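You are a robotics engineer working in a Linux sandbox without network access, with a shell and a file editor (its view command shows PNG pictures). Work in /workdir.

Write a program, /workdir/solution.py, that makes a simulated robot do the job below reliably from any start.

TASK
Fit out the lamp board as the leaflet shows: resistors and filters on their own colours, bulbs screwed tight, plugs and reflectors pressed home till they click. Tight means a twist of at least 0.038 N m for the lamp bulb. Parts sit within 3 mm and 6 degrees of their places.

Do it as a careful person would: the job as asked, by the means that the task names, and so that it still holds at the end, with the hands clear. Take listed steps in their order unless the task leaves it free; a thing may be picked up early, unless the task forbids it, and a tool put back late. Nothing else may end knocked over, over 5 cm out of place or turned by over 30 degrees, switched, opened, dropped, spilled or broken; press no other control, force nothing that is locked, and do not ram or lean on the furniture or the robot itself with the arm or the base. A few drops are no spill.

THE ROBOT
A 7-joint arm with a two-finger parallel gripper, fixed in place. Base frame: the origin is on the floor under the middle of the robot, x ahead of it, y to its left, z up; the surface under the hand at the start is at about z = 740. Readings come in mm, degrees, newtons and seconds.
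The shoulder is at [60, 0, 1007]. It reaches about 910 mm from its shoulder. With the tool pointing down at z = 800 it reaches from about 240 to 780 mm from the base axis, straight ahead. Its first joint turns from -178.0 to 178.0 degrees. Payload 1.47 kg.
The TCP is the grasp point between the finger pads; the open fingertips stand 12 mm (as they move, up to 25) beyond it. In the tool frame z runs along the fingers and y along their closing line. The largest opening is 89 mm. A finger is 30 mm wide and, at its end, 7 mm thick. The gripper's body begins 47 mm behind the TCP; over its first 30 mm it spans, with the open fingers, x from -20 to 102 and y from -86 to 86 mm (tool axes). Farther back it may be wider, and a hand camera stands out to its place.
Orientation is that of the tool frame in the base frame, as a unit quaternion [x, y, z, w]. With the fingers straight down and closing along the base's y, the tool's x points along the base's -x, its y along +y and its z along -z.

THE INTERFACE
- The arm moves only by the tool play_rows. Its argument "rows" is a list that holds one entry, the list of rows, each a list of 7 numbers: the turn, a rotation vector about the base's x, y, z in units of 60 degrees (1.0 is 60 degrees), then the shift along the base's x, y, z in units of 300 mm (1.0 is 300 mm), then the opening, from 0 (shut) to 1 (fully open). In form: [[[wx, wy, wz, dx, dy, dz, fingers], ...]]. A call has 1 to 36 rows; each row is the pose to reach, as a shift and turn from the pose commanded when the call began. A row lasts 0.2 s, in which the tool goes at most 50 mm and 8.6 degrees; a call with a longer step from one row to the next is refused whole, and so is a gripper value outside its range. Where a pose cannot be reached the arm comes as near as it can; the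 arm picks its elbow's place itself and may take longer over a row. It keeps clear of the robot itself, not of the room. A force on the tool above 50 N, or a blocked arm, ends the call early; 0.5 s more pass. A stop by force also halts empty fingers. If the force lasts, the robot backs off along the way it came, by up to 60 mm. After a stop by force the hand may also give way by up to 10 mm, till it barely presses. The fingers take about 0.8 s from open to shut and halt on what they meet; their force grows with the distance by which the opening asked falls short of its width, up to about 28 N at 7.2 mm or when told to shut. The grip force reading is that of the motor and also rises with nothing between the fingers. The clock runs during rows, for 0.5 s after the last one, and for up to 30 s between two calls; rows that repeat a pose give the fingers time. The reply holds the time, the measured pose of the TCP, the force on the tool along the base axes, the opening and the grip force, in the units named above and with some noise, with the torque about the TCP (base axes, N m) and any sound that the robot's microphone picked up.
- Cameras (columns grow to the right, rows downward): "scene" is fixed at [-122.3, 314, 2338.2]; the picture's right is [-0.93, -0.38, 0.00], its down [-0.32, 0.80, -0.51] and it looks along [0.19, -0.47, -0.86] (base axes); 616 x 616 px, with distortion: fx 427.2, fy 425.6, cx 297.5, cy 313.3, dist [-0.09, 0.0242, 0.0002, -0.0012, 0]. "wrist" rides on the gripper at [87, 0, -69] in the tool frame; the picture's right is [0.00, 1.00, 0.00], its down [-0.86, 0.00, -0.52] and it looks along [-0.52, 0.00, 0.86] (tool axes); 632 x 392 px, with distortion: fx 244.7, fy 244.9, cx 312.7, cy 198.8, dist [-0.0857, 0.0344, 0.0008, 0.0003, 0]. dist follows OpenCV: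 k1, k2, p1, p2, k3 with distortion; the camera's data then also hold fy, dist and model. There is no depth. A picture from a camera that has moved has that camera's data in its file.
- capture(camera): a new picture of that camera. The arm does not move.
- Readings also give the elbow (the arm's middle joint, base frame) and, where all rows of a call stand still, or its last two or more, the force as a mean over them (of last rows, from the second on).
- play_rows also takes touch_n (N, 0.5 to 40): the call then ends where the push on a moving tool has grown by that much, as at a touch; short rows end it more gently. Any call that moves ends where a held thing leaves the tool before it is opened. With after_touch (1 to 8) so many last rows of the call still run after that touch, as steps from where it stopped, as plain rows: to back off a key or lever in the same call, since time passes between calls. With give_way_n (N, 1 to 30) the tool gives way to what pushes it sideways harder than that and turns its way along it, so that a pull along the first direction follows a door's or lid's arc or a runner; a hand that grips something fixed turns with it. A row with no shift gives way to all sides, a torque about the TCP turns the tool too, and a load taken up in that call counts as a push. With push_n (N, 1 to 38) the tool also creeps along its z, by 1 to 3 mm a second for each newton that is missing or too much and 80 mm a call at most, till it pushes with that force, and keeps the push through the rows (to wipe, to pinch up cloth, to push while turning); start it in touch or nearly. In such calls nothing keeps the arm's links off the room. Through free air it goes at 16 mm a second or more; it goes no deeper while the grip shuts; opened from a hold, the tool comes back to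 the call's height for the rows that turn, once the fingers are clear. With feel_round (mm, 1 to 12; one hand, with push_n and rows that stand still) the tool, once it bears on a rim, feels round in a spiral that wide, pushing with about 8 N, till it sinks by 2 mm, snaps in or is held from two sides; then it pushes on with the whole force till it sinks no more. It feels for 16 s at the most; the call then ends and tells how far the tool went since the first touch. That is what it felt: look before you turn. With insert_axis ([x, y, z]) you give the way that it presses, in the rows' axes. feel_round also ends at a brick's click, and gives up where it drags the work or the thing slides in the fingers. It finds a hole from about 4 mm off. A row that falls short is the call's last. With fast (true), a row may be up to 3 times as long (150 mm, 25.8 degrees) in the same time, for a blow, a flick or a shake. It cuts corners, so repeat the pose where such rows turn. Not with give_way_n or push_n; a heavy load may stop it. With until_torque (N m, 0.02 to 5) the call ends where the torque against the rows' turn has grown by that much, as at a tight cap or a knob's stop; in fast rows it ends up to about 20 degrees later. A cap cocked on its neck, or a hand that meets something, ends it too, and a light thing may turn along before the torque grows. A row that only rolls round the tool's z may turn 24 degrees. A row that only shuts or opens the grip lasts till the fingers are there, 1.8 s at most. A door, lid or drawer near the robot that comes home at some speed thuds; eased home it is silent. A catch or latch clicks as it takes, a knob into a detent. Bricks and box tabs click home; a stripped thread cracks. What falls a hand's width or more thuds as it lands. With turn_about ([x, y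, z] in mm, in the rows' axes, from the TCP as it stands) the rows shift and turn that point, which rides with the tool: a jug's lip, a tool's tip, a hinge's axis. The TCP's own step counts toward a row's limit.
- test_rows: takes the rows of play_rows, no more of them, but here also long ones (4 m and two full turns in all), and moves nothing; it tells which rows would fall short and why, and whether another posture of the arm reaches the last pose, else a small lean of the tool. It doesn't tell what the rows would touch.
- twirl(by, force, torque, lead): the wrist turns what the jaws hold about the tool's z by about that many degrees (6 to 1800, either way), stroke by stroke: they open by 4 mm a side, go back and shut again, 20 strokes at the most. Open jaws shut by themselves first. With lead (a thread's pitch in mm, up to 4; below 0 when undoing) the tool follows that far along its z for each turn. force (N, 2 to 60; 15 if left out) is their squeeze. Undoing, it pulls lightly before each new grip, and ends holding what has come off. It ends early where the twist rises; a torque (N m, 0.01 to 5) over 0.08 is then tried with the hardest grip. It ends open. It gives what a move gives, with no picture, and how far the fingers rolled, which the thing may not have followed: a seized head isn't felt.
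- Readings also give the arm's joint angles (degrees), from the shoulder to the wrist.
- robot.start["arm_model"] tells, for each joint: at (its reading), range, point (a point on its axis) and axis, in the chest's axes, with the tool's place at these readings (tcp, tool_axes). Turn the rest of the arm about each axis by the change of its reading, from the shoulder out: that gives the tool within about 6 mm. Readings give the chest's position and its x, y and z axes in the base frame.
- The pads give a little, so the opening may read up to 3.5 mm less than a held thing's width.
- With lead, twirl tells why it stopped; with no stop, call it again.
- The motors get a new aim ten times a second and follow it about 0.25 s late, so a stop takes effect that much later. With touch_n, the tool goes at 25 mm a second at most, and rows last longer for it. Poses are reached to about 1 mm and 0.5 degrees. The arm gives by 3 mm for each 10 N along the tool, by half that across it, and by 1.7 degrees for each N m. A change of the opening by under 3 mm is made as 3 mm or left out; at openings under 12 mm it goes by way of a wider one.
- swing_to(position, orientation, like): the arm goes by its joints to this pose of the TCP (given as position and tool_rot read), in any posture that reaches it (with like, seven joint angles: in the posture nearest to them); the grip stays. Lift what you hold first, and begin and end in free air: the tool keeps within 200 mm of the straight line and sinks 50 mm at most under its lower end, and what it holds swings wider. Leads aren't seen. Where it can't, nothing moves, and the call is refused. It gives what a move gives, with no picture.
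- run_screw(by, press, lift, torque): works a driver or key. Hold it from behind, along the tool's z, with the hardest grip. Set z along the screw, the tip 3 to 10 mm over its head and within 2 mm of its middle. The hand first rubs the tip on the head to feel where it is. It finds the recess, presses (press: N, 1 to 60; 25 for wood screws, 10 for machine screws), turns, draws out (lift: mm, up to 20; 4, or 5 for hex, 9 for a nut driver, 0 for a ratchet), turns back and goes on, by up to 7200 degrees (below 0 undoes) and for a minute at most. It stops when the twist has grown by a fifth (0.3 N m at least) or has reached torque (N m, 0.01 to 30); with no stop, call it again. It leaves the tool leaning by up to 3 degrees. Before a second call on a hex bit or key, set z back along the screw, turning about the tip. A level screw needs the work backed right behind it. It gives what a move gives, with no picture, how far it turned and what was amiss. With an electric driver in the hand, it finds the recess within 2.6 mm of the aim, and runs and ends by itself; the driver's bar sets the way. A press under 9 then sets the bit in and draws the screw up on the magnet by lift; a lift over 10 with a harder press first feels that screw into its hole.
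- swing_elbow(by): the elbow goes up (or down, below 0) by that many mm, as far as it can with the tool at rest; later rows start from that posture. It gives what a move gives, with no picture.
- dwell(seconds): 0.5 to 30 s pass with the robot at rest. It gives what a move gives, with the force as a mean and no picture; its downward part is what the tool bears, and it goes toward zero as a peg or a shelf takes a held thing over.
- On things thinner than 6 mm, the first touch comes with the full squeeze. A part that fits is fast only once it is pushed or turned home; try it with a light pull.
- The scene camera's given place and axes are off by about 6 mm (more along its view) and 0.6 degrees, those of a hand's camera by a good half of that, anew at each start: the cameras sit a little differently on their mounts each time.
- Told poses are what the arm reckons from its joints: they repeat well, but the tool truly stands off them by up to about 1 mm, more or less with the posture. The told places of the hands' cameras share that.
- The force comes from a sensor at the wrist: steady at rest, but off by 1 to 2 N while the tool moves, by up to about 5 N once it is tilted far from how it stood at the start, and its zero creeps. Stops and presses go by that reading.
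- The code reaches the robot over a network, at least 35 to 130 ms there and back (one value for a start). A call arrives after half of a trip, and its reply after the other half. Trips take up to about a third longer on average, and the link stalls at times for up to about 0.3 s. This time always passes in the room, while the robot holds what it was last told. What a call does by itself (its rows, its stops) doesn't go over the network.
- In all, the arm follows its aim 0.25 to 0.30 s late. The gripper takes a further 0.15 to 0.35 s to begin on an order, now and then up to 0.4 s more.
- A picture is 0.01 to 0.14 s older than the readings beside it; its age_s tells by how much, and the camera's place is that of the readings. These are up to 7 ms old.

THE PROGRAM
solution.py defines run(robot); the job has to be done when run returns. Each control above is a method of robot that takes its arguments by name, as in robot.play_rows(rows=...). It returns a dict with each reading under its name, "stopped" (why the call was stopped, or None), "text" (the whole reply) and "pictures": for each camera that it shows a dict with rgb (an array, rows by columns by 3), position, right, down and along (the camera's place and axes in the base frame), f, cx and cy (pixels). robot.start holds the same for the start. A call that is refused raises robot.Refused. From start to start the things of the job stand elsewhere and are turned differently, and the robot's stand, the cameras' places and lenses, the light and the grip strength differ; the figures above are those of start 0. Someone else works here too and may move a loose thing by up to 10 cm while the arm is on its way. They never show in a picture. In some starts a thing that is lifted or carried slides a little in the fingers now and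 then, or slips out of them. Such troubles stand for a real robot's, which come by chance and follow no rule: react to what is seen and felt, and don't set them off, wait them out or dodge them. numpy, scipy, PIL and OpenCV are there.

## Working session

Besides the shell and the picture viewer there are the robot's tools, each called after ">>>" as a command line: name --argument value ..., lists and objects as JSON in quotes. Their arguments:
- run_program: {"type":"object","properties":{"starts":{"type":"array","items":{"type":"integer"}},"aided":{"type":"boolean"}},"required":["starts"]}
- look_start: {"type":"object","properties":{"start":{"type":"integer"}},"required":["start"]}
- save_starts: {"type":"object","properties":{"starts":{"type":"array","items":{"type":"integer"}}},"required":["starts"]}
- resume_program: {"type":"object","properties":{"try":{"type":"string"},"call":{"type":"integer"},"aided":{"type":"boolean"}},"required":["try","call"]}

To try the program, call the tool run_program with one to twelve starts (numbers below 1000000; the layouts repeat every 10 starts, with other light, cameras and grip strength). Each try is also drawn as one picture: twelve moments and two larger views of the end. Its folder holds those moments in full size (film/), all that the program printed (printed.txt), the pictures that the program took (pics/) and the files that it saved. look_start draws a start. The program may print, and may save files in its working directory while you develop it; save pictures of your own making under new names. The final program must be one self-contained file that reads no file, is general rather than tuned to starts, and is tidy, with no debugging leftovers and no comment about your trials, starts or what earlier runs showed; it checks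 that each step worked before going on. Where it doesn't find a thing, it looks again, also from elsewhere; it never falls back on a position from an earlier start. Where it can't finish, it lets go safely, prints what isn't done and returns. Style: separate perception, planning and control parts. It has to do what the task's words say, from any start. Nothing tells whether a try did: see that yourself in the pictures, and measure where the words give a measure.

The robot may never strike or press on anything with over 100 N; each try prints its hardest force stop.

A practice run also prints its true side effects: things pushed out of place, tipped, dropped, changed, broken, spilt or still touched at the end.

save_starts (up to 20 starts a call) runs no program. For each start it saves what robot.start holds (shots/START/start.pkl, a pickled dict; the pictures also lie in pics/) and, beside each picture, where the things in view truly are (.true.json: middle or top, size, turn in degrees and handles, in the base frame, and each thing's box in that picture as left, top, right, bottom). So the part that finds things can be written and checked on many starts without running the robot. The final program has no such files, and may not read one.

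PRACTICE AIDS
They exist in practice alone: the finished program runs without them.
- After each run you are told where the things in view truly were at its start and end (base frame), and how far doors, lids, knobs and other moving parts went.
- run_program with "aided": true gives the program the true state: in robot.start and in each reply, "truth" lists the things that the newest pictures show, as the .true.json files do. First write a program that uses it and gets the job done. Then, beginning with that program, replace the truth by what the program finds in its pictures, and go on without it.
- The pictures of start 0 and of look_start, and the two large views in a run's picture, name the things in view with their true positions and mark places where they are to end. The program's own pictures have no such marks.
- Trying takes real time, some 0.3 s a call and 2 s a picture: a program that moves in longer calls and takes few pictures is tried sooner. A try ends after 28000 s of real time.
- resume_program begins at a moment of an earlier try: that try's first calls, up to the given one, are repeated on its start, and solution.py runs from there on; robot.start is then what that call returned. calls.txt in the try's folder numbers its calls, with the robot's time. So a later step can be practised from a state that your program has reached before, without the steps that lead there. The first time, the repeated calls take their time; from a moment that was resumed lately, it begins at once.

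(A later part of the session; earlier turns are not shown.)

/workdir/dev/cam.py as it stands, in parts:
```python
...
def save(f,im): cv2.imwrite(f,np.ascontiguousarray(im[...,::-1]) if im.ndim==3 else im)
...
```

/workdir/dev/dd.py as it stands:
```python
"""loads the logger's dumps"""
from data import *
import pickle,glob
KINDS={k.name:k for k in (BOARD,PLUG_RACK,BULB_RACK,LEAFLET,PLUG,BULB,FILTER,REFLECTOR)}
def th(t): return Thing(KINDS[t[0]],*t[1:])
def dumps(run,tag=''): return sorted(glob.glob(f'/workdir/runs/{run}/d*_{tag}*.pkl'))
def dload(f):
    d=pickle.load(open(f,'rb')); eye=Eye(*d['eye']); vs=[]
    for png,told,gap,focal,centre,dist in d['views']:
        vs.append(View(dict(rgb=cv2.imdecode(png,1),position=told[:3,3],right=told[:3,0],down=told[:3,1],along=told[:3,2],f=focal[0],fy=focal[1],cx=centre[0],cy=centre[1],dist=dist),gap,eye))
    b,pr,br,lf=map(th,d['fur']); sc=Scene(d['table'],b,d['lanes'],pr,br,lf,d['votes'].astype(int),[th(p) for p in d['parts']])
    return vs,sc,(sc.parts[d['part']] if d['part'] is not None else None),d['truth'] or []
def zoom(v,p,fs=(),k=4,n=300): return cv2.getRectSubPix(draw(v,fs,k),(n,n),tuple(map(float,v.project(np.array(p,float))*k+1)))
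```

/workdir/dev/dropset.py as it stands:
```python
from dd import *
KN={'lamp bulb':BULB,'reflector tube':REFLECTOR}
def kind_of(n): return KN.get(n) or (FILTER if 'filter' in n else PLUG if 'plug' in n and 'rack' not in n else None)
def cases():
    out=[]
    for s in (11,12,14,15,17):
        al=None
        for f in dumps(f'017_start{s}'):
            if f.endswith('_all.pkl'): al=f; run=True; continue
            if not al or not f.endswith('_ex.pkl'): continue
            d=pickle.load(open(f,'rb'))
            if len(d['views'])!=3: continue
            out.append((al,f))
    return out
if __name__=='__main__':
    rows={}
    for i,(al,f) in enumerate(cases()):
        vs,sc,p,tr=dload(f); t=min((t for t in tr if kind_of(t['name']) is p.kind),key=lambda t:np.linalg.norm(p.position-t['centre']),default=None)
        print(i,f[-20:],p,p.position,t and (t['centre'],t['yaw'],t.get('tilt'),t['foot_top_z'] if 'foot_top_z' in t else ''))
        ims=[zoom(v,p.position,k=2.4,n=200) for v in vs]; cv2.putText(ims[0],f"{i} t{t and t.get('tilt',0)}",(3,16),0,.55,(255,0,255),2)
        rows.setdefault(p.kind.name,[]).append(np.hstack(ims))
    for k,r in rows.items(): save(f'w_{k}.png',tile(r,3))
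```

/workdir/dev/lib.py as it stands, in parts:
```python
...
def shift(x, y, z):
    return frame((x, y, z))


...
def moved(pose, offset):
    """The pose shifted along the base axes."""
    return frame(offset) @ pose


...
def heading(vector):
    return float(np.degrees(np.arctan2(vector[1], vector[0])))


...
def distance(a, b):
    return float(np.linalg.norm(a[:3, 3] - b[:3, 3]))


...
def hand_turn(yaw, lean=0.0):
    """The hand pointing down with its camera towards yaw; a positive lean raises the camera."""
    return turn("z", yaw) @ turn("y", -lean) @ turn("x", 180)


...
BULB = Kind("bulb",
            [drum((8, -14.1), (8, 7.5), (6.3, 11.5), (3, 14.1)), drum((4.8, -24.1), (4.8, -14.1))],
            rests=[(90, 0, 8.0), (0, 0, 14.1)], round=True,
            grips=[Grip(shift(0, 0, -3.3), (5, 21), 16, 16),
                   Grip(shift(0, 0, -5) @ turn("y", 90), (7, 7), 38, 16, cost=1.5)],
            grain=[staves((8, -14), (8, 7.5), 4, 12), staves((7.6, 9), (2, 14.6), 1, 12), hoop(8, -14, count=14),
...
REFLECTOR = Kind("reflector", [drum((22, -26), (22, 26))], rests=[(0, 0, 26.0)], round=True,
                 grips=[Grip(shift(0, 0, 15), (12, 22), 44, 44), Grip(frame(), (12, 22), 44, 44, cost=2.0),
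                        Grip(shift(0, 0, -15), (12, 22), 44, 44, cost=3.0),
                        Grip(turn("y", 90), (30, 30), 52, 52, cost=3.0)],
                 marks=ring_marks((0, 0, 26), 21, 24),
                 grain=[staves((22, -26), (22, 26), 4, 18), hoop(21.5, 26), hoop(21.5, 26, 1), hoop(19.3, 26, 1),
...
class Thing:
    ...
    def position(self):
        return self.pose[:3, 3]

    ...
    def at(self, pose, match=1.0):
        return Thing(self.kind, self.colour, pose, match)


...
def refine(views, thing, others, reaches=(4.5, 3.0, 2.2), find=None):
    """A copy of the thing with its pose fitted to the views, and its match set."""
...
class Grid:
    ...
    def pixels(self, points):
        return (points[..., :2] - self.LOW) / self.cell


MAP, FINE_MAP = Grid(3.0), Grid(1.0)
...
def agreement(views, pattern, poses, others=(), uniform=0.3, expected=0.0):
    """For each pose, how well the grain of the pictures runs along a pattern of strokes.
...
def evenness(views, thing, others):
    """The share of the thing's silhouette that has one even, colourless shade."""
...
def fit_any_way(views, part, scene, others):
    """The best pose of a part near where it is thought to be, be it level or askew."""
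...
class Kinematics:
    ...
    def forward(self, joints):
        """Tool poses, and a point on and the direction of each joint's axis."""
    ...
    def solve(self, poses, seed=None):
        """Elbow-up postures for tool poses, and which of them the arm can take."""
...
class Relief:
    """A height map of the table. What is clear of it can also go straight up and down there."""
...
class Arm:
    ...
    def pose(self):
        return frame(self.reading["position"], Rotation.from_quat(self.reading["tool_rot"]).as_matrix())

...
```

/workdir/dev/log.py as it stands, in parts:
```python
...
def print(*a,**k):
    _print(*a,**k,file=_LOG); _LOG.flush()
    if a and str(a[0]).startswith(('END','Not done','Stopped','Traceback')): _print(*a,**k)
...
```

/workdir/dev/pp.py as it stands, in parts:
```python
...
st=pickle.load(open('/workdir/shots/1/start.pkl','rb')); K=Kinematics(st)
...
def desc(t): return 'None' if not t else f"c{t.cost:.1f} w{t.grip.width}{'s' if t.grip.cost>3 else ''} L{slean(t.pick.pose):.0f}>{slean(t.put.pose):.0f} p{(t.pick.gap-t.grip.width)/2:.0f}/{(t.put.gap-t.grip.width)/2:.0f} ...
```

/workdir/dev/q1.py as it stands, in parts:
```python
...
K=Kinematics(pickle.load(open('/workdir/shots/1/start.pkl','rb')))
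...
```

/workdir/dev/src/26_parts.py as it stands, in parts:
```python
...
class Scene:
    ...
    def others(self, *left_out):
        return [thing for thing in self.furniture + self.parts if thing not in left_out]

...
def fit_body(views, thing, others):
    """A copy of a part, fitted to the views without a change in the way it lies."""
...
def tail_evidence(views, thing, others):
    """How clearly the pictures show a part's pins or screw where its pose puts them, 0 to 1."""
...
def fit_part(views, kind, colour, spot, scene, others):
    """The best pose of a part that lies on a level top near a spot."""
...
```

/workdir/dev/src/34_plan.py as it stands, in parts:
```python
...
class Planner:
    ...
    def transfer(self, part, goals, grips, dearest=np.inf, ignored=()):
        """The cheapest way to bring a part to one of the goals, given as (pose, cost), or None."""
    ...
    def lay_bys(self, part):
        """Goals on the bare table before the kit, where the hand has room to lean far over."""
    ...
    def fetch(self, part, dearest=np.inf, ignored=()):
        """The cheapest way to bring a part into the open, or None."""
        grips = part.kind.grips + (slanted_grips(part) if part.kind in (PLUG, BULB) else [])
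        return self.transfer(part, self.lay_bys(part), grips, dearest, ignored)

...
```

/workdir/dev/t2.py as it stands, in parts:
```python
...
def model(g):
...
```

```bash
cd /workdir/dev; export OMP_NUM_THREADS=1 OPENBLAS_NUM_THREADS=1; cat pp.py | head -30; ls ../runs/020_start29/d02[23]* ../runs/020_start22/d017* ../runs/020_start27/d0[0-3]*_ex* ../runs/018_start16/d02[45]*; cat > h4.py <<'E'
from dropset import *
from pp import K,desc
ims=[]
for f in ['020_start29/d0234_ex','020_start22/d0177_ex','018_start9/d0262_ex']:
    vs,sc,p,tr=dload(f'/workdir/runs/{f}.pkl'); p.pose=fit_any_way(vs,p,sc,sc.others(p)).pose; pl=Planner(K,sc)
    near=sorted((o for o in sc.parts if o is not p and distance(o.pose,p.pose)<220),key=lambda o:distance(o.pose,p.pose))
    print(f,p.position,heading(p.pose[:3,2]),[(str(o),o.position.round()) for o in near])
    for k in range(len(near)+1):
        t0=time.time(); print('  ignoring',k,desc(pl.fetch(p,ignored=near[:k])),'| plain',desc(pl.transfer(p,pl.lay_bys(p),p.kind.grips,ignored=near[:k])),f'{time.time()-t0:.1f}s')
    r=Relief(sc); h=np.clip((r.layers[0]-735)*1.5,0,255).astype(np.uint8); c=FINE_MAP.pixels(p.position)
    ims+=[zoom(vs[0],p.position,[p],k=1.6,n=330),zoom(vs[1],p.position,[p],k=1.6,n=330),cv2.cvtColor(cv2.getRectSubPix(h,(330,330),tuple(map(float,c)))[::-1],cv2.COLOR_GRAY2RGB)]
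save('a.png',tile(ims,3))
E
python h4.py
```

```text
from dd import *
st=pickle.load(open('/workdir/shots/1/start.pkl','rb')); K=Kinematics(st)
def slean(T): return np.degrees(np.arcsin(T[2,0]))
def desc(t): return 'None' if not t else f"c{t.cost:.1f} w{t.grip.width}{'s' if t.grip.cost>3 else ''} L{slean(t.pick.pose):.0f}>{slean(t.put.pose):.0f} p{(t.pick.gap-t.grip.width)/2:.0f}/{(t.put.gap-t.grip.width)/2:.0f} to{t.goal[:3,3].round()} z{t.goal[:3,2].round(1)}"
../runs/018_start16/d0251_bd.pkl
../runs/018_start16/d0257_ex.pkl
../runs/020_start22/d0172_bd.pkl
../runs/020_start22/d0177_ex.pkl
../runs/020_start27/d0033_ex.pkl
../runs/020_start27/d0057_ex.pkl
../runs/020_start27/d0118_ex.pkl
../runs/020_start27/d0136_ex.pkl
../runs/020_start27/d0194_ex.pkl
../runs/020_start27/d0213_ex.pkl
../runs/020_start27/d0277_ex.pkl
../runs/020_start27/d0319_ex.pkl
../runs/020_start27/d0360_ex.pkl
../runs/020_start29/d0229_bd.pkl
../runs/020_start29/d0234_ex.pkl
020_start29/d0234_ex [762.03 342.39 747.7 ] -172.5956962015239 [('white reflector', array([704., 334., 785.])), ('white reflector', array([705., 263., 785.])), ('green filter', array([619., 335., 772.])), ('blue filter', array([619., 262., 772.])), ('white reflector', array([704., 191., 785.])), ('red filter', array([619., 191., 772.]))]
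  ignoring 0 None | plain None 0.7s
  ignoring 1 c12.3 w20s L30>30 p3/6 to[385. 180. 750.] z[-0.3  0.9  0. ] | plain None 0.5s
  ignoring 2 c7.7 w16 L40>40 p2/6 to[385. 180. 750.] z[-0.3  0.9  0. ] | plain c7.7 w16 L40>40 p2/6 to[385. 180. 750.] z[-0.3  0.9  0. ] 0.6s
  ignoring 3 c7.7 w16 L40>40 p2/6 to[385. 180. 750.] z[-0.3  0.9  0. ] | plain c7.7 w16 L40>40 p2/6 to[385. 180. 750.] z[-0.3  0.9  0. ] 0.6s
  ignoring 4 c7.7 w16 L40>40 p2/6 to[385. 180. 750.] z[-0.3  0.9  0. ] | plain c7.7 w16 L40>40 p2/6 to[385. 180. 750.] z[-0.3  0.9  0. ] 0.6s
  ignoring 5 c7.7 w16 L40>40 p2/6 to[385. 180. 750.] z[-0.3  0.9  0. ] | plain c7.7 w16 L40>40 p2/6 to[385. 180. 750.] z[-0.3  0.9  0. ] 0.6s
  ignoring 6 c7.7 w16 L40>40 p2/6 to[385. 180. 750.] z[-0.3  0.9  0. ] | plain c7.7 w16 L40>40 p2/6 to[385. 180. 750.] z[-0.3  0.9  0. ] 0.6s
020_start22/d0177_ex [791.07 346.35 748.3 ] -42.80922162190124 [('white reflector', array([705., 315., 785.])), ('white reflector', array([705., 387., 785.])), ('white reflector', array([705., 242., 785.])), ('blue filter', array([620., 315., 773.])), ('green filter', array([620., 387., 767.])), ('red filter', array([620., 243., 773.]))]
  ignoring 0 c9.1 w32s L25>25 p4/6 to[385. 180. 750.] z[-0.3  0.9  0. ] | plain None 0.7s
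  ignoring 1 c9.1 w35s L25>25 p6/6 to[385. 180. 750.] z[-0.3  0.9  0. ] | plain None 0.7s
  ignoring 2 c7.9 w35s L-25>-25 p6/6 to[385. 180. 750.] z[-0.3  0.9  0. ] | plain None 1.0s
  ignoring 3 c7.9 w35s L-25>-25 p6/6 to[385. 180. 750.] z[-0.3  0.9  0. ] | plain None 1.0s
  ignoring 4 c7.9 w35s L-25>-25 p6/6 to[385. 180. 750.] z[-0.3  0.9  0. ] | plain None 1.0s
  ignoring 5 c7.9 w35s L-25>-25 p6/6 to[385. 180. 750.] z[-0.3  0.9  0. ] | plain None 1.0s
  ignoring 6 c7.9 w35s L-25>-25 p6/6 to[385. 180. 750.] z[-0.3  0.9  0. ] | plain None 1.0s
018_start9/d0262_ex [765.7  342.74 748.2 ] -172.82220721645865 [('white reflector', array([706., 335., 785.])), ('white reflector', array([707., 262., 785.])), ('green filter', array([621., 335., 773.])), ('blue filter', array([621., 263., 773.])), ('white reflector', array([707., 190., 785.])), ('red filter', array([621., 191., 773.]))]
  ignoring 0 c18.2 w24s L20>20 p2/6 to[385. 180. 750.] z[-0.3  0.9  0. ] | plain None 0.4s
  ignoring 1 c11.1 w24s L25>25 p4/6 to[385. 180. 750.] z[-0.3  0.9  0. ] | plain None 0.5s
  ignoring 2 c6.1 w16 L35>35 p3/6 to[385. 180. 750.] z[-0.3  0.9  0. ] | plain c6.1 w16 L35>35 p3/6 to[385. 180. 750.] z[-0.3  0.9  0. ] 0.5s
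  ignoring 3 c5.8 w16 L-35>-35 p3/6 to[385. 180. 750.] z[-0.3  0.9  0. ] | plain c5.8 w16 L-35>-35 p3/6 to[385. 180. 750.] z[-0.3  0.9  0. ] 0.5s
  ignoring 4 c5.8 w16 L-35>-35 p3/6 to[385. 180. 750.] z[-0.3  0.9  0. ] | plain c5.8 w16 L-35>-35 p3/6 to[385. 180. 750.] z[-0.3  0.9  0. ] 0.6s
  ignoring 5 c5.8 w16 L-35>-35 p3/6 to[385. 180. 750.] z[-0.3  0.9  0. ] | plain c5.8 w16 L-35>-35 p3/6 to[385. 180. 750.] z[-0.3  0.9  0. ] 0.6s
  ignoring 6 c5.8 w16 L-35>-35 p3/6 to[385. 180. 750.] z[-0.3  0.9  0. ] | plain c5.8 w16 L-35>-35 p3/6 to[385. 180. 750.] z[-0.3  0.9  0. ] 0.5s
```

View /workdir/dev/a.png

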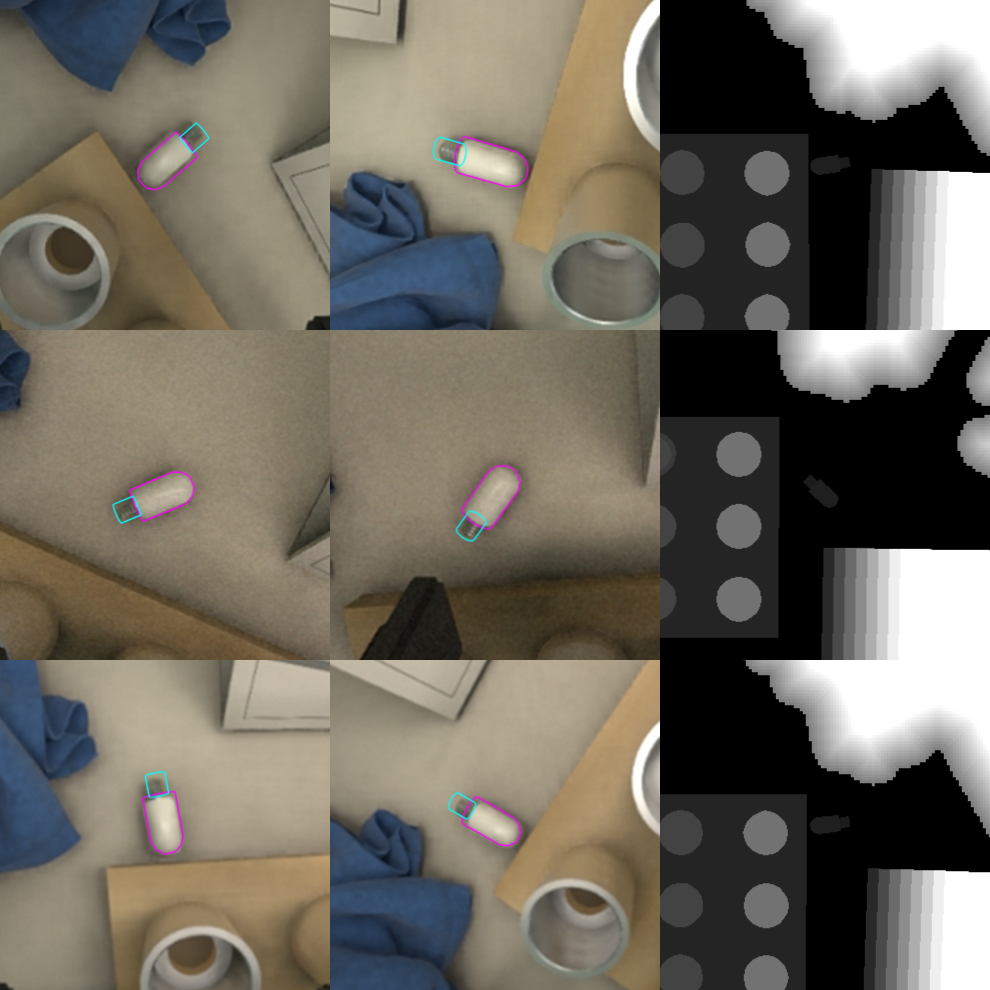

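```bash
cd /workdir; sed -n '176,186p' runs/020_start22/calls.txt | tr '\n' ';'; cat > solution.py <<'E'
import cv2, numpy as np
def run(robot):
    print(robot.start['text'][:200])
    def pic(n):
        o=robot.capture(camera='wrist'); cv2.imwrite(n,o['pictures']['wrist']['rgb'][...,::-1]); print(o['finger_gap'],[ (t['centre'],t['yaw']) for t in o.get('truth',[]) if 'lamp bulb' in t['name']])
    pic('a.png')
    for g in (36,32,28,24,20,16,7):
        o=robot.play_rows(rows=[[[0,0,0,0,0,0,g/89]]*3]); pic(f'b{g}.png')
E
```

```text
176 519.0 s play_rows;177 519.0 s capture;178 522.5 s play_rows;179 525.3 s play_rows;180 525.4 s capture;181 529.2 s play_rows;182 530.0 s play_rows;183 531.7 s play_rows;184 533.3 s play_rows;185 534.7 s play_rows;186 536.7 s play_rows;
```

>>> resume_program --try "020_start22" --call 183 --aided true

```text
start 22: the program crashed; ended at 532 s after 1 calls; force stops 0; side effects: none; picture: runs/021_start22/film.png
truly, at the start (base frame, mm): lamp board middle [575.0, 44.0, 762.0], turned -85.0 degrees; red filter middle [620.0, 241.0, 769.0], turned -90.0 degrees; green filter middle [620.0, 385.0, 769.0], turned -90.0 degrees; blue filter middle [620.0, 313.0, 769.0], turned -90.0 degrees; link plug middle [529.0, -310.0, 748.0], turned -170.0 degrees; red resistor plug middle [645.0, -197.0, 768.0], turned -90.0 degrees; lamp bulb middle [492.0, 438.0, 748.0], turned -172.0 degrees; reflector tube middle [705.0, 385.0, 785.0], turned -90.0 degrees; link plug middle [555.0, -197.0, 768.0], turned -90.0 degrees; green resistor plug middle [722.0, -185.0, 748.0], turned -10.0 degrees; lamp bulb middle [548.0, 460.0, 748.0], turned 73.0 degrees; reflector tube middle [705.0, 313.0, 785.0], turned -90.0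 degrees; link plug middle [555.0, -257.0, 768.0], turned -90.0 degrees; blue resistor plug middle [585.0, -309.0, 748.0], turned 75.0 degrees; lamp bulb middle [788.0, 348.0, 748.0], turned 139.0 degrees; reflector tube middle [705.0, 241.0, 785.0], turned -90.0 degrees
truly, at the end (base frame, mm): lamp board middle [575.0, 45.0, 762.0], turned -84.0 degrees; red filter middle [620.0, 241.0, 769.0], turned -90.0 degrees; green filter middle [620.0, 385.0, 769.0], turned -90.0 degrees; blue filter middle [620.0, 313.0, 769.0], turned -90.0 degrees; link plug middle [529.0, -310.0, 748.0], turned -170.0 degrees; red resistor plug middle [645.0, -197.0, 768.0], turned -90.0 degrees; lamp bulb middle [639.0, -24.0, 793.0], turned -140.0 degrees; reflector tube middle [705.0, 385.0, 785.0], turned -90.0 degrees; link plug middle [555.0, -197.0, 768.0], turned -90.0 degrees; green resistor plug middle [722.0, -185.0, 748.0], turned -10.0 degrees; lamp bulb middle [624.0, 125.0, 793.0], turned 136.0 degrees; reflector tube middle [705.0, 313.0, 785.0], turned -90.0 degrees; link plug middle [555.0, -257.0, 768.0], turned -90.0 degrees; blue resistor plug middle [585.0, -309.0, 748.0], turned 75.0 degrees; lamp bulb middle [873.0, 324.0, 748.0], turned -114.0 degrees; reflector tube middle [705.0, 241.0, 785.0], turned -90.0 degrees
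time: 531.7
position: [783.6, 350.1, 770.9]
tool_rot: [0.977, -0.002, 0.215, 0.002]
contact_force: [1.4, 0.2, 2.2]
mean force: [1.44, 0.23, 2.31]
moment: [0.0, 0.34, -0.03]
finger_gap: 8.2
grasp_force
Traceback (most recent call last):
  File "solution.py", line 6, in run
    pic('a.png')
    ~~~^^^^^^^^^
  File "solution.py", line 5, in pic
    o=robot.capture(camera='wrist'); cv2.imwrite(n,o['pictures']['wrist']['rgb'][...,::-1]); print(o['finger_gap'],[ (t['centre'],t['yaw']) for t in o.get('truth',[]) if 'lamp bulb' in t['name']])
                                                                                                   ~^^^^^^^^^^^^^^
KeyError: 'finger_gap'
```

```bash
cd /workdir; cat > solution.py <<'E'
import cv2, numpy as np
def run(robot):
    print(robot.start['text'][:200])
    def pic(n):
        o=robot.capture(camera='wrist'); cv2.imwrite(n,o['pictures']['wrist']['rgb'][...,::-1]); print([ (t['centre'],t['yaw']) for t in o.get('truth',[]) if 'lamp bulb' in t['name']])
    pic('a.png')
    for g in (36,32,28,24,20,16,7):
        o=robot.play_rows(rows=[[[0,0,0,0,0,0,g/89]]*3]); print(g,o['finger_gap'],o['grasp_force'],end=' '); pic(f'b{g}.png')
E
```

```text
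(no output)
```

>>> resume_program --try "020_start22" --call 182 --aided true

```text
start 22: the program ran to its end; ended at 540 s after 15 calls; force stops 0; side effects: none; picture: runs/022_start22/film.png
truly, at the start (base frame, mm): lamp board middle [575.0, 44.0, 762.0], turned -85.0 degrees; red filter middle [620.0, 241.0, 769.0], turned -90.0 degrees; green filter middle [620.0, 385.0, 769.0], turned -90.0 degrees; blue filter middle [620.0, 313.0, 769.0], turned -90.0 degrees; link plug middle [529.0, -310.0, 748.0], turned -170.0 degrees; red resistor plug middle [645.0, -197.0, 768.0], turned -90.0 degrees; lamp bulb middle [492.0, 438.0, 748.0], turned -172.0 degrees; reflector tube middle [705.0, 385.0, 785.0], turned -90.0 degrees; link plug middle [555.0, -197.0, 768.0], turned -90.0 degrees; green resistor plug middle [722.0, -185.0, 748.0], turned -10.0 degrees; lamp bulb middle [548.0, 460.0, 748.0], turned 73.0 degrees; reflector tube middle [705.0, 313.0, 785.0], turned -90.0 degrees; link plug middle [555.0, -257.0, 768.0], turned -90.0 degrees; blue resistor plug middle [585.0, -309.0, 748.0], turned 75.0 degrees; lamp bulb middle [788.0, 348.0, 748.0], turned 139.0 degrees; reflector tube middle [705.0, 241.0, 785.0], turned -90.0 degrees
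truly, at the end (base frame, mm): lamp board middle [575.0, 45.0, 762.0], turned -84.0 degrees; red filter middle [620.0, 241.0, 769.0], turned -90.0 degrees; green filter middle [620.0, 385.0, 769.0], turned -90.0 degrees; blue filter middle [620.0, 313.0, 769.0], turned -90.0 degrees; link plug middle [529.0, -310.0, 748.0], turned -170.0 degrees; red resistor plug middle [645.0, -197.0, 768.0], turned -90.0 degrees; lamp bulb middle [639.0, -24.0, 793.0], turned -140.0 degrees; reflector tube middle [705.0, 385.0, 785.0], turned -90.0 degrees; link plug middle [555.0, -197.0, 768.0], turned -90.0 degrees; green resistor plug middle [722.0, -185.0, 748.0], turned -10.0 degrees; lamp bulb middle [624.0, 125.0, 793.0], turned 136.0 degrees; reflector tube middle [705.0, 313.0, 785.0], turned -90.0 degrees; link plug middle [555.0, -257.0, 768.0], turned -90.0 degrees; blue resistor plug middle [585.0, -309.0, 748.0], turned 75.0 degrees; lamp bulb middle [873.0, 324.0, 748.0], turned -114.0 degrees; reflector tube middle [705.0, 241.0, 785.0], turned -90.0 degrees
time: 530.0
position: [783.6, 350.1, 770.9]
tool_rot: [0.977, -0.002, 0.215, 0.002]
contact_force: [1.3, 0.2, 2.3]
moment: [-0.02, 0.34, -0.03]
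finger_gap: 40.2
grasp_force: 0.0
joint angles: [34.9, 7
[([639.0, -24.0, 793.0], -140.0), ([624.0, 125.0, 793.0], 136.0), ([873.0, 324.0, 748.0], -114.0)]
36 35.9 0.1 [([639.0, -24.0, 793.0], -140.0), ([624.0, 125.0, 793.0], 136.0), ([873.0, 324.0, 748.0], -114.0)]
32 32.0 0.1 [([639.0, -24.0, 793.0], -140.0), ([624.0, 125.0, 793.0], 136.0), ([873.0, 324.0, 748.0], -114.0)]
28 28.1 0.1 [([639.0, -24.0, 793.0], -140.0), ([624.0, 125.0, 793.0], 136.0), ([873.0, 324.0, 748.0], -114.0)]
24 24.2 0.1 [([639.0, -24.0, 793.0], -140.0), ([624.0, 125.0, 793.0], 136.0), ([873.0, 324.0, 748.0], -114.0)]
20 19.9 0.0 [([639.0, -24.0, 793.0], -140.0), ([624.0, 125.0, 793.0], 136.0), ([873.0, 324.0, 748.0], -114.0)]
16 16.0 0.0 [([639.0, -24.0, 793.0], -140.0), ([624.0, 125.0, 793.0], 136.0), ([873.0, 324.0, 748.0], -114.0)]
7 5.9 0.0 [([639.0, -24.0, 793.0], -140.0), ([624.0, 125.0, 793.0], 136.0), ([873.0, 324.0, 748.0], -114.0)]
```

```bash
cd /workdir; ls runs/020_start22/pics | head -30 | tr '\n' ' '; cat > solution.py <<'E'
import cv2, numpy as np
def run(robot):
    o=robot.capture(camera='wrist'); cv2.imwrite('a.png',o['pictures']['wrist']['rgb'][...,::-1]); print([ (t['centre'],t['yaw']) for t in o.get('truth',[]) if 'lamp bulb' in t['name']])
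E
```

```text
000_scene.json 000_scene.png 000_wrist.json 000_wrist.png 002_wrist.json 002_wrist.png 005_wrist.json 005_wrist.png 007_wrist.json 007_wrist.png 009_wrist.json 009_wrist.png 011_wrist.json 011_wrist.png 014_wrist.json 014_wrist.png 025_wrist.json 025_wrist.png 028_wrist.json 028_wrist.png 032_wrist.json 032_wrist.png 036_wrist.json 036_wrist.png 039_wrist.json 039_wrist.png 043_wrist.json 043_wrist.png 052_wrist.json 052_wrist.png 
```

>>> resume_program --try "020_start22" --call 179 --aided true

```text
start 22: the program ran to its end; ended at 525 s after 1 calls; force stops 0; side effects: none; picture: runs/023_start22/film.png
truly, at the start (base frame, mm): lamp board middle [575.0, 44.0, 762.0], turned -85.0 degrees; red filter middle [620.0, 241.0, 769.0], turned -90.0 degrees; green filter middle [620.0, 385.0, 769.0], turned -90.0 degrees; blue filter middle [620.0, 313.0, 769.0], turned -90.0 degrees; link plug middle [529.0, -310.0, 748.0], turned -170.0 degrees; red resistor plug middle [645.0, -197.0, 768.0], turned -90.0 degrees; lamp bulb middle [492.0, 438.0, 748.0], turned -172.0 degrees; reflector tube middle [705.0, 385.0, 785.0], turned -90.0 degrees; link plug middle [555.0, -197.0, 768.0], turned -90.0 degrees; green resistor plug middle [722.0, -185.0, 748.0], turned -10.0 degrees; lamp bulb middle [548.0, 460.0, 748.0], turned 73.0 degrees; reflector tube middle [705.0, 313.0, 785.0], turned -90.0 degrees; link plug middle [555.0, -257.0, 768.0], turned -90.0 degrees; blue resistor plug middle [585.0, -309.0, 748.0], turned 75.0 degrees; lamp bulb middle [788.0, 348.0, 748.0], turned 139.0 degrees; reflector tube middle [705.0, 241.0, 785.0], turned -90.0 degrees
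truly, at the end (base frame, mm): lamp board middle [575.0, 45.0, 762.0], turned -84.0 degrees; red filter middle [620.0, 241.0, 769.0], turned -90.0 degrees; green filter middle [620.0, 385.0, 769.0], turned -90.0 degrees; blue filter middle [620.0, 313.0, 769.0], turned -90.0 degrees; link plug middle [529.0, -310.0, 748.0], turned -170.0 degrees; red resistor plug middle [645.0, -197.0, 768.0], turned -90.0 degrees; lamp bulb middle [639.0, -24.0, 793.0], turned -140.0 degrees; reflector tube middle [705.0, 385.0, 785.0], turned -90.0 degrees; link plug middle [555.0, -197.0, 768.0], turned -90.0 degrees; green resistor plug middle [722.0, -185.0, 748.0], turned -10.0 degrees; lamp bulb middle [624.0, 125.0, 793.0], turned 136.0 degrees; reflector tube middle [705.0, 313.0, 785.0], turned -90.0 degrees; link plug middle [555.0, -257.0, 768.0], turned -90.0 degrees; blue resistor plug middle [585.0, -309.0, 748.0], turned 75.0 degrees; lamp bulb middle [788.0, 348.0, 748.0], turned 139.0 degrees; reflector tube middle [705.0, 241.0, 785.0], turned -90.0 degrees
[([639.0, -24.0, 793.0], -140.0), ([624.0, 125.0, 793.0], 136.0), ([788.0, 348.0, 748.0], 139.0)]
```

```bash
cd /workdir; cat > solution.py <<'E'
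import cv2, numpy as np
def run(robot):
    for k in range(9):
        o=robot.play_rows(rows=[[[0,0,0,0,0,-2.5/300,40/89],[0,0,0,0,0,-5/300,40/89]]],touch_n=3)
        c=robot.capture(camera='wrist'); cv2.imwrite(f'a{k}.png',c['pictures']['wrist']['rgb'][...,::-1])
        print(o['position'],o['contact_force'],[ (t['centre'],t['yaw']) for t in c.get('truth',[]) if 'lamp bulb' in t['name'] and t['centre'][2]<760])
E
```

```text
(no output)
```

>>> resume_program --try "020_start22" --call 179 --aided true

```text
start 22: the program ran to its end; ended at 535 s after 18 calls; force stops 0; side effects: none; picture: runs/024_start22/film.png
truly, at the start (base frame, mm): lamp board middle [575.0, 44.0, 762.0], turned -85.0 degrees; red filter middle [620.0, 241.0, 769.0], turned -90.0 degrees; green filter middle [620.0, 385.0, 769.0], turned -90.0 degrees; blue filter middle [620.0, 313.0, 769.0], turned -90.0 degrees; link plug middle [529.0, -310.0, 748.0], turned -170.0 degrees; red resistor plug middle [645.0, -197.0, 768.0], turned -90.0 degrees; lamp bulb middle [492.0, 438.0, 748.0], turned -172.0 degrees; reflector tube middle [705.0, 385.0, 785.0], turned -90.0 degrees; link plug middle [555.0, -197.0, 768.0], turned -90.0 degrees; green resistor plug middle [722.0, -185.0, 748.0], turned -10.0 degrees; lamp bulb middle [548.0, 460.0, 748.0], turned 73.0 degrees; reflector tube middle [705.0, 313.0, 785.0], turned -90.0 degrees; link plug middle [555.0, -257.0, 768.0], turned -90.0 degrees; blue resistor plug middle [585.0, -309.0, 748.0], turned 75.0 degrees; lamp bulb middle [788.0, 348.0, 748.0], turned 139.0 degrees; reflector tube middle [705.0, 241.0, 785.0], turned -90.0 degrees
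truly, at the end (base frame, mm): lamp board middle [575.0, 45.0, 762.0], turned -84.0 degrees; red filter middle [620.0, 241.0, 769.0], turned -90.0 degrees; green filter middle [620.0, 385.0, 769.0], turned -90.0 degrees; blue filter middle [620.0, 313.0, 769.0], turned -90.0 degrees; link plug middle [529.0, -310.0, 748.0], turned -170.0 degrees; red resistor plug middle [645.0, -197.0, 768.0], turned -90.0 degrees; lamp bulb middle [639.0, -24.0, 793.0], turned -140.0 degrees; reflector tube middle [705.0, 385.0, 785.0], turned -90.0 degrees; link plug middle [555.0, -197.0, 768.0], turned -90.0 degrees; green resistor plug middle [722.0, -185.0, 748.0], turned -10.0 degrees; lamp bulb middle [624.0, 125.0, 793.0], turned 136.0 degrees; reflector tube middle [705.0, 313.0, 785.0], turned -90.0 degrees; link plug middle [555.0, -257.0, 768.0], turned -90.0 degrees; blue resistor plug middle [585.0, -309.0, 748.0], turned 75.0 degrees; lamp bulb middle [873.0, 324.0, 748.0], turned -114.0 degrees; reflector tube middle [705.0, 241.0, 785.0], turned -90.0 degrees
[783.5, 350.0, 811.3] [1.5, 0.5, 2.2] [([873.0, 324.0, 748.0], -114.0)]
[783.2, 350.4, 806.6] [1.7, 0.5, 2.4] [([873.0, 324.0, 748.0], -114.0)]
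[783.5, 350.5, 801.0] [1.7, 0.6, 2.7] [([873.0, 324.0, 748.0], -114.0)]
[783.5, 350.3, 796.8] [1.9, 0.4, 2.5] [([873.0, 324.0, 748.0], -114.0)]
[783.3, 350.3, 791.6] [1.8, 0.2, 2.2] [([873.0, 324.0, 748.0], -114.0)]
[783.3, 350.1, 785.7] [1.8, 0.5, 2.2] [([873.0, 324.0, 748.0], -114.0)]
[783.2, 350.3, 781.5] [1.5, 0.5, 2.6] [([873.0, 324.0, 748.0], -114.0)]
[783.3, 350.4, 776.6] [1.6, 0.6, 2.9] [([873.0, 324.0, 748.0], -114.0)]
[783.5, 350.1, 770.6] [1.7, 0.2, 2.1] [([873.0, 324.0, 748.0], -114.0)]
```

```bash
cd /workdir/dev; export OMP_NUM_THREADS=1 OPENBLAS_NUM_THREADS=1
cat > h5.py <<'E'
from pp import *
print(st['arm_model']['range']); P=K.forward([0,0,0,0,0,0,0]); print(P[1][0],P[0][0][:3,3])
for e in (38,30,20,10,5):
    P=K.forward([0,60,0,e,0,30,0])[1][0]; print(e,np.linalg.norm(P[5]-P[1]).round(1),end='; ')
print()
for le,lw in ((38,14),(25,14),(15,14),(15,-60)):
    K.LEAST_ELBOW=K.low[3]=le; K.LEAST_WRIST=K.low[5]=lw; out=[]
    for lean in range(0,70,10):
        rs=np.arange(700,960,4.); h=hand_turn(0,lean)
        for hh in (hand_turn(0,lean),):
            poses=np.array([moved(hh,np.array([r,0,742+15*np.sin(np.radians(lean))])-24*hh[:3,2]) for r in rs]); j,ok=K.solve(poses)
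            out.append((lean,rs[ok].max(initial=0),j[ok][-1,5].round() if ok.any() else 0))
    print(le,lw,[(a,int(b),int(c)) for a,b,c in out])
E
python h5.py; grep -h "MOVED" ../runs/01[6-8]*/log.txt ../runs/020*/log.txt -A2 | grep GONE | grep true | cut -c1-120
```

```text
[[-175.0, 175.0], [-116.0, 118.0], [-175.0, 175.0], [-3.0, 181.0], [-175.0, 175.0], [-95.0, 178.0], [-175.0, 175.0]]
[[  60.1     0.   1007.  ]
 [  60.1     0.   1007.  ]
 [  60.1     0.05 1300.01]
 [ 112.65   -0.03 1299.99]
 [  35.19    0.04 1642.47]
 [  35.19    0.04 1642.47]
 [ -40.75   -0.03 1739.43]] [ -40.66   -0.03 1889.23]
38 643.2; 30 647.6; 20 648.6; 10 644.7; 5 640.9; 
38 14 [(0, 776, 69), (10, 824, 59), (20, 864, 46), (30, 900, 34), (40, 928, 22), (50, 0, 0), (60, 0, 0)]
25 14 [(0, 784, 75), (10, 828, 62), (20, 868, 49), (30, 904, 37), (40, 932, 25), (50, 0, 0), (60, 0, 0)]
15 14 [(0, 784, 75), (10, 828, 62), (20, 872, 54), (30, 904, 37), (40, 932, 25), (50, 0, 0), (60, 0, 0)]
15 -60 [(0, 784, 75), (10, 828, 62), (20, 872, 54), (30, 904, 37), (40, 932, 25), (50, 948, 11), (60, 952, -4)]
ex [1171s #471] red filter [620. 192. 773.] t0 m0.93 true[ 0.2 71.1 -0.8] t0 GONE 
(J3 22>22 d0.0) (J3 -18>-18 d0.0) (J3 -15>-15 d0.2) ex [1169s #458] red filter [620.  92. 773.] t0 m0.92 true[ 0.3 71.3 
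ex [986s #365] white reflector [704. 162. 785.] t0 m0.75 true[ -8.4 -57.4  -0.2] t0 GONE 
```

```bash
cd /workdir/dev; export OMP_NUM_THREADS=1 OPENBLAS_NUM_THREADS=1; cat > h6.py <<'E'
from dropset import *
ims=[]
for run in sys.argv[1:]:
  out=[]
  for f in dumps(run,'ex'):
    vs,sc,p,tr=dload(f)
    if p is None or p.kind is not BULB: continue
    o=sc.others(p); ts=[t for t in tr if kind_of(t['name']) is BULB and np.linalg.norm((p.position-t['centre'])[:2])<30]
    if run.startswith('017') and not ts: continue
    b=fit_part(vs,BULB,'white',p.position,sc,o)
    if b.match<.3: continue
    if out and np.linalg.norm(b.position-last)<6: continue
    last=b.position
    out.append(f"{b.position.round().astype(int)} m{b.match:.2f} t{tail_evidence(vs,b,o):.2f} g{agreement(vs,BULB.grain,b.pose[None],o)[0]:.2f} e{evenness(vs,b,o):.2f}")
    if b.position[2]>775: ims.append(zoom(vs[0],b.position,[b],k=2,n=150))
  print(run,' | '.join(out),flush=True)
if ims: save('a.png' if 'start22' in sys.argv[1] else 'b.png',tile(ims,8))
E
(python h6.py 020_start22 020_start29 020_start21 > o1.txt & python h6.py 017_start11 017_start12 017_start14 017_start15 017_start17 018_start16 > o2.txt; wait); cat o1.txt o2.txt
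cat > h7.py <<'E'
from dropset import *
ims=[]
for f in dumps('020_start28','ex'):
    n=int(f.split('/')[-1][1:5])
    if not 378<n<620: continue
    vs,sc,p,tr=dload(f)
    if p is None or p.kind is not REFLECTOR: continue
    o=sc.others(p); T=p.at(shift(666.5,-54,800)); lv=fit_part(vs,p.kind,p.colour,T.position,sc,o)
    print(n,len(vs),'prior',p.position,f't{p.tilt:.0f}','level',lv.position,f't{lv.tilt:.0f} m{lv.match:.2f}','true',f'{fit_body(vs,T,o).match:.2f} marks {refine(vs,T,o).match:.2f}',len(sc.doubts))
    if len(ims)<8: ims+=[zoom(v,T.position,[T],k=2,n=200) for v in vs[:2]]
save('c.png',tile(ims,4))
E
python h7.py
```

```text
020_start22 [497 440 748] m0.81 t0.64 g0.24 e0.53 | [377 179 748] m0.85 t0.62 g0.26 e0.85 | [546 457 748] m0.81 t0.61 g0.23 e0.78 | [791 346 748] m0.78 t0.62 g0.23 e0.79 | [810 150 748] m0.38 t0.47 g0.05 e0.96 | [804 188 748] m0.38 t0.56 g0.02 e0.85 | [799 196 748] m0.31 t0.41 g0.04 e0.82 | [656 160 780] m0.51 t0.60 g0.02 e0.91 | [649 165 780] m0.34 t0.50 g0.02 e0.88 | [755 423 767] m0.37 t0.43 g0.01 e0.94 | [801 178 748] m0.39 t0.49 g0.02 e0.95 | [675 -42 780] m0.42 t0.50 g0.04 e0.88 | [677 -51 780] m0.45 t0.60 g0.01 e0.90 | [671 -49 780] m0.32 t0.62 g0.02 e0.97 | [673 -16 780] m0.35 t0.60 g0.05 e0.76 | [803 176 748] m0.39 t0.57 g0.06 e0.95 | [648 166 780] m0.40 t0.45 g0.04 e0.80 | [656 152 780] m0.44 t0.60 g0.04 e0.91 | [803 176 748] m0.39 t0.57 g0.04 e0.96 | [667  38 780] m0.49 t0.62 g0.06 e0.85 | [666  51 780] m0.47 t0.60 g0.08 e0.75 | [665  63 780] m0.43 t0.60 g0.04 e0.79 | [657 147 780] m0.46 t0.57 g0.06 e0.85 | [661 110 780] m0.44 t0.50 g0.03 e0.81 | [801 178 748] m0.42 t0.48 g0.03 e0.95 | [670 -54 780] m0.53 t0.40 g0.07 e0.96 | [579 -66 780] m0.46 t0.39 g0.04 e0.98 | [561 -69 780] m0.39 t0.41 g0.04 e0.78 | [637 -60 780] m0.37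 t0.17 g0.05 e0.90 | [501 -74 780] m0.47 t0.22 g0.04 e0.96 | [509 -73 780] m0.37 t0.23 g0.04 e0.96 | [499  80 780] m0.31 t0.50 g0.01 e0.94 | [571 151 780] m0.47 t0.30 g0.04 e0.96 | [578 153 780] m0.37 t0.30 g0.02 e0.86 | [522 150 780] m0.46 t0.15 g0.03 e0.96 | [512 149 780] m0.45 t0.20 g0.04 e0.96 | [489 147 780] m0.48 t0.22 g0.04 e0.97 | [482 149 780] m0.52 t0.18 g0.04 e0.98 | [488 146 780] m0.49 t0.24 g0.04 e0.97 | [586  22 780] m0.31 t0.20 g0.01 e0.98 | [509 145 780] m0.38 t0.24 g0.04 e0.93 | [520 150 780] m0.38 t0.33 g0.03 e0.88 | [650 162 780] m0.33 t0.53 g0.02 e0.97 | [640 165 780] m0.36 t0.60 g0.02 e0.79 | [794 264 748] m0.36 t0.62 g0.03 e0.89 | [803 177 748] m0.42 t0.57 g0.06 e0.96 | [804 185 748] m0.31 t0.20 g0.02 e0.97 | [664  74 780] m0.51 t0.60 g0.05 e0.84 | [801 178 748] m0.40 t0.54 g0.03 e0.95 | [796 264 748] m0.41 t0.48 g0.01 e0.89 | [813 265 748] m0.41 t0.24 g0.06 e0.95 | [655 155 780] m0.40 t0.60 g0.05 e0.90 | [648 160 780] m0.44 t0.60 g0.02 e0.86 | [674 -19 780] m0.36 t0.60 g0.05 e0.72 | [664 -57 780] m0.60 t0.32 g0.04 e0.98 | [672 -54 780] m0.41 t0.46 g0.02 e0.96 | [803 176 748] m0.40 t0.57 g0.05 e0.95 | [802 186 748] m0.41 t0.17 g0.02 e0.97 | [803 176 748] m0.41 t0.57 g0.06 e0.96 | [664 -57 780] m0.47 t0.41 g0.03 e0.98 | [668  34 780] m0.48 t0.57 g0.04 e0.84 | [657  27 780] m0.30 t0.70 g0.02 e0.81 | [667  41 780] m0.51 t0.60 g0.05 e0.83 | [580 -66 780] m0.42 t0.24 g0.03 e0.98 | [481  60 780] m0.47 t0.57 g0.05 e0.77 | [482  50 780] m0.46 t0.60 g0.05 e0.67 | [482  57 780] m0.43 t0.57 g0.02 e0.68 | [488  72 780] m0.36 t0.62 g0.02 e0.87 | [804 175 748] m0.40 t0.54 g0.04 e0.96 | [803 186 748] m0.37 t0.17 g0.02 e0.97
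020_start29 [477 249 748] m0.77 t0.57 g0.23 e0.80 | [380 177 748] m0.82 t0.57 g0.24 e0.83 | [535 395 748] m0.70 t0.61 g0.24 e0.71 | [392 182 748] m0.84 t0.55 g0.24 e0.84 | [762 342 748] m0.58 t0.54 g0.20 e0.66
020_start21 [582  94 748] m0.69 t0.62 g0.21 e0.52 | [394  60 748] m0.89 t0.60 g0.27 e0.68 | [500 362 748] m0.82 t0.57 g0.22 e0.69 | [625 374 748] m0.80 t0.57 g0.20 e0.82 | [379 177 748] m0.84 t0.59 g0.21 e0.82
017_start11 [500 362 748] m0.85 t0.57 g0.22 e0.70 | [639 -19 780] m0.58 t0.70 g0.21 e0.72 | [581  93 748] m0.68 t0.57 g0.19 e0.49
017_start12 [498 439 748] m0.76 t0.56 g0.26 e0.74 | [507 532 748] m0.70 t0.65 g0.28 e0.64 | [547 454 748] m0.85 t0.62 g0.28 e0.61 | [400   3 748] m0.84 t0.70 g0.24 e0.73
017_start14 [490 280 748] m0.84 t0.65 g0.27 e0.63 | [386  83 748] m0.88 t0.68 g0.24 e0.81 | [541 191 773] m0.88 t0.00 g0.17 e0.76
017_start15 [487 263 748] m0.76 t0.62 g0.23 e0.71 | [566  45 748] m0.44 t0.46 g0.09 e0.36 | [548 290 748] m0.69 t0.62 g0.27 e0.66 | [573  37 748] m0.68 t0.71 g0.16 e0.27 | [501 -73 748] m0.71 t0.71 g0.23 e0.69
017_start17 [549 287 748] m0.68 t0.57 g0.23 e0.63 | [693 -90 780] m0.67 t0.70 g0.21 e0.80 | [638 283 748] m0.67 t0.57 g0.25 e0.58 | [ 445 -178  748] m0.82 t0.65 g0.25 e0.82
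018_start16 [462 339 748] m0.76 t0.57 g0.20 e0.77 | [570 409 748] m0.76 t0.54 g0.23 e0.79 | [521 343 767] m0.78 t0.65 g0.23 e0.59 | [567 278 767] m0.83 t0.54 g0.22 e0.83 | [772 180 748] m0.70 t0.50 g0.21 e0.76 | [492 155 748] m0.73 t0.62 g0.21 e0.68 | [386 177 748] m0.79 t0.56 g0.22 e0.84
389 2 prior [666.24 -54.51 799.91] t0 level [666.5  -54.   772.21] t0 m0.00 true 0.79 marks 0.79 0
397 4 prior [670.15 -72.57 838.85] t37 level [666.5  -54.   772.21] t0 m0.00 true 0.69 marks 0.69 0
425 2 prior [541.89 117.13 785.36] t95 level [666.5  -54.   772.21] t0 m0.00 true 0.00 marks 0.00 0
434 4 prior [541.89 117.13 785.36] t95 level [666.5  -54.   772.21] t0 m0.00 true 0.00 marks 0.00 0
439 2 prior [657.16 -66.86 829.22] t46 level [666.5  -54.   772.21] t0 m0.00 true 0.74 marks 0.74 0
448 4 prior [667.33 -54.75 798.21] t180 level [666.5  -54.   772.21] t0 m0.00 true 0.63 marks 0.63 0
452 2 prior [623.76 182.45 804.37] t44 level [666.5  -54.   772.21] t0 m0.00 true 0.00 marks 0.00 0
461 4 prior [623.76 182.45 804.37] t44 level [666.5  -54.   772.21] t0 m0.00 true 0.69 marks 0.69 0
489 2 prior [619.5  114.99 804.86] t42 level [666.5  -54.   772.21] t0 m0.00 true 0.54 marks 0.54 0
497 4 prior [619.5  114.99 804.86] t42 level [666.5  -54.   772.21] t0 m0.00 true 0.74 marks 0.74 0
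502 2 prior [595.92 175.73 801.22] t22 level [666.5  -54.   772.21] t0 m0.00 true 0.00 marks 0.00 0
510 4 prior [595.92 175.73 801.22] t22 level [666.5  -54.   772.21] t0 m0.00 true 0.53 marks 0.53 0
515 2 prior [657.61 -66.36 828.76] t45 level [666.5  -54.   772.21] t0 m0.00 true 0.73 marks 0.70 0
520 2 prior [666.98 -53.79 798.21] t0 level [666.5  -54.   772.21] t0 m0.00 true 0.84 marks 0.84 0
528 4 prior [666.98 -53.79 798.21] t0 level [666.5  -54.   772.21] t0 m0.00 true 0.72 marks 0.72 0
556 2 prior [657.19 -67.14 827.92] t46 level [666.5  -54.   772.21] t0 m0.00 true 0.75 marks 0.71 0
564 4 prior [657.19 -67.14 827.92] t46 level [666.5  -54.   772.21] t0 m0.00 true 0.68 marks 0.68 0
569 2 prior [667.17 -53.81 798.21] t0 level [666.5  -54.   772.21] t0 m0.00 true 0.81 marks 0.81 0
577 4 prior [667.17 -53.81 798.21] t0 level [666.5  -54.   772.21] t0 m0.00 true 0.65 marks 0.65 0
605 2 prior [657.18 -67.03 827.81] t46 level [666.5  -54.   772.21] t0 m0.00 true 0.71 marks 0.70 0
613 4 prior [657.18 -67.03 827.81] t46 level [666.5  -54.   772.21] t0 m0.00 true 0.68 marks 0.68 0
618 2 prior [666.99 -53.82 798.21] t0 level [666.5  -54.   772.21] t0 m0.00 true 0.81 marks 0.81 0
```

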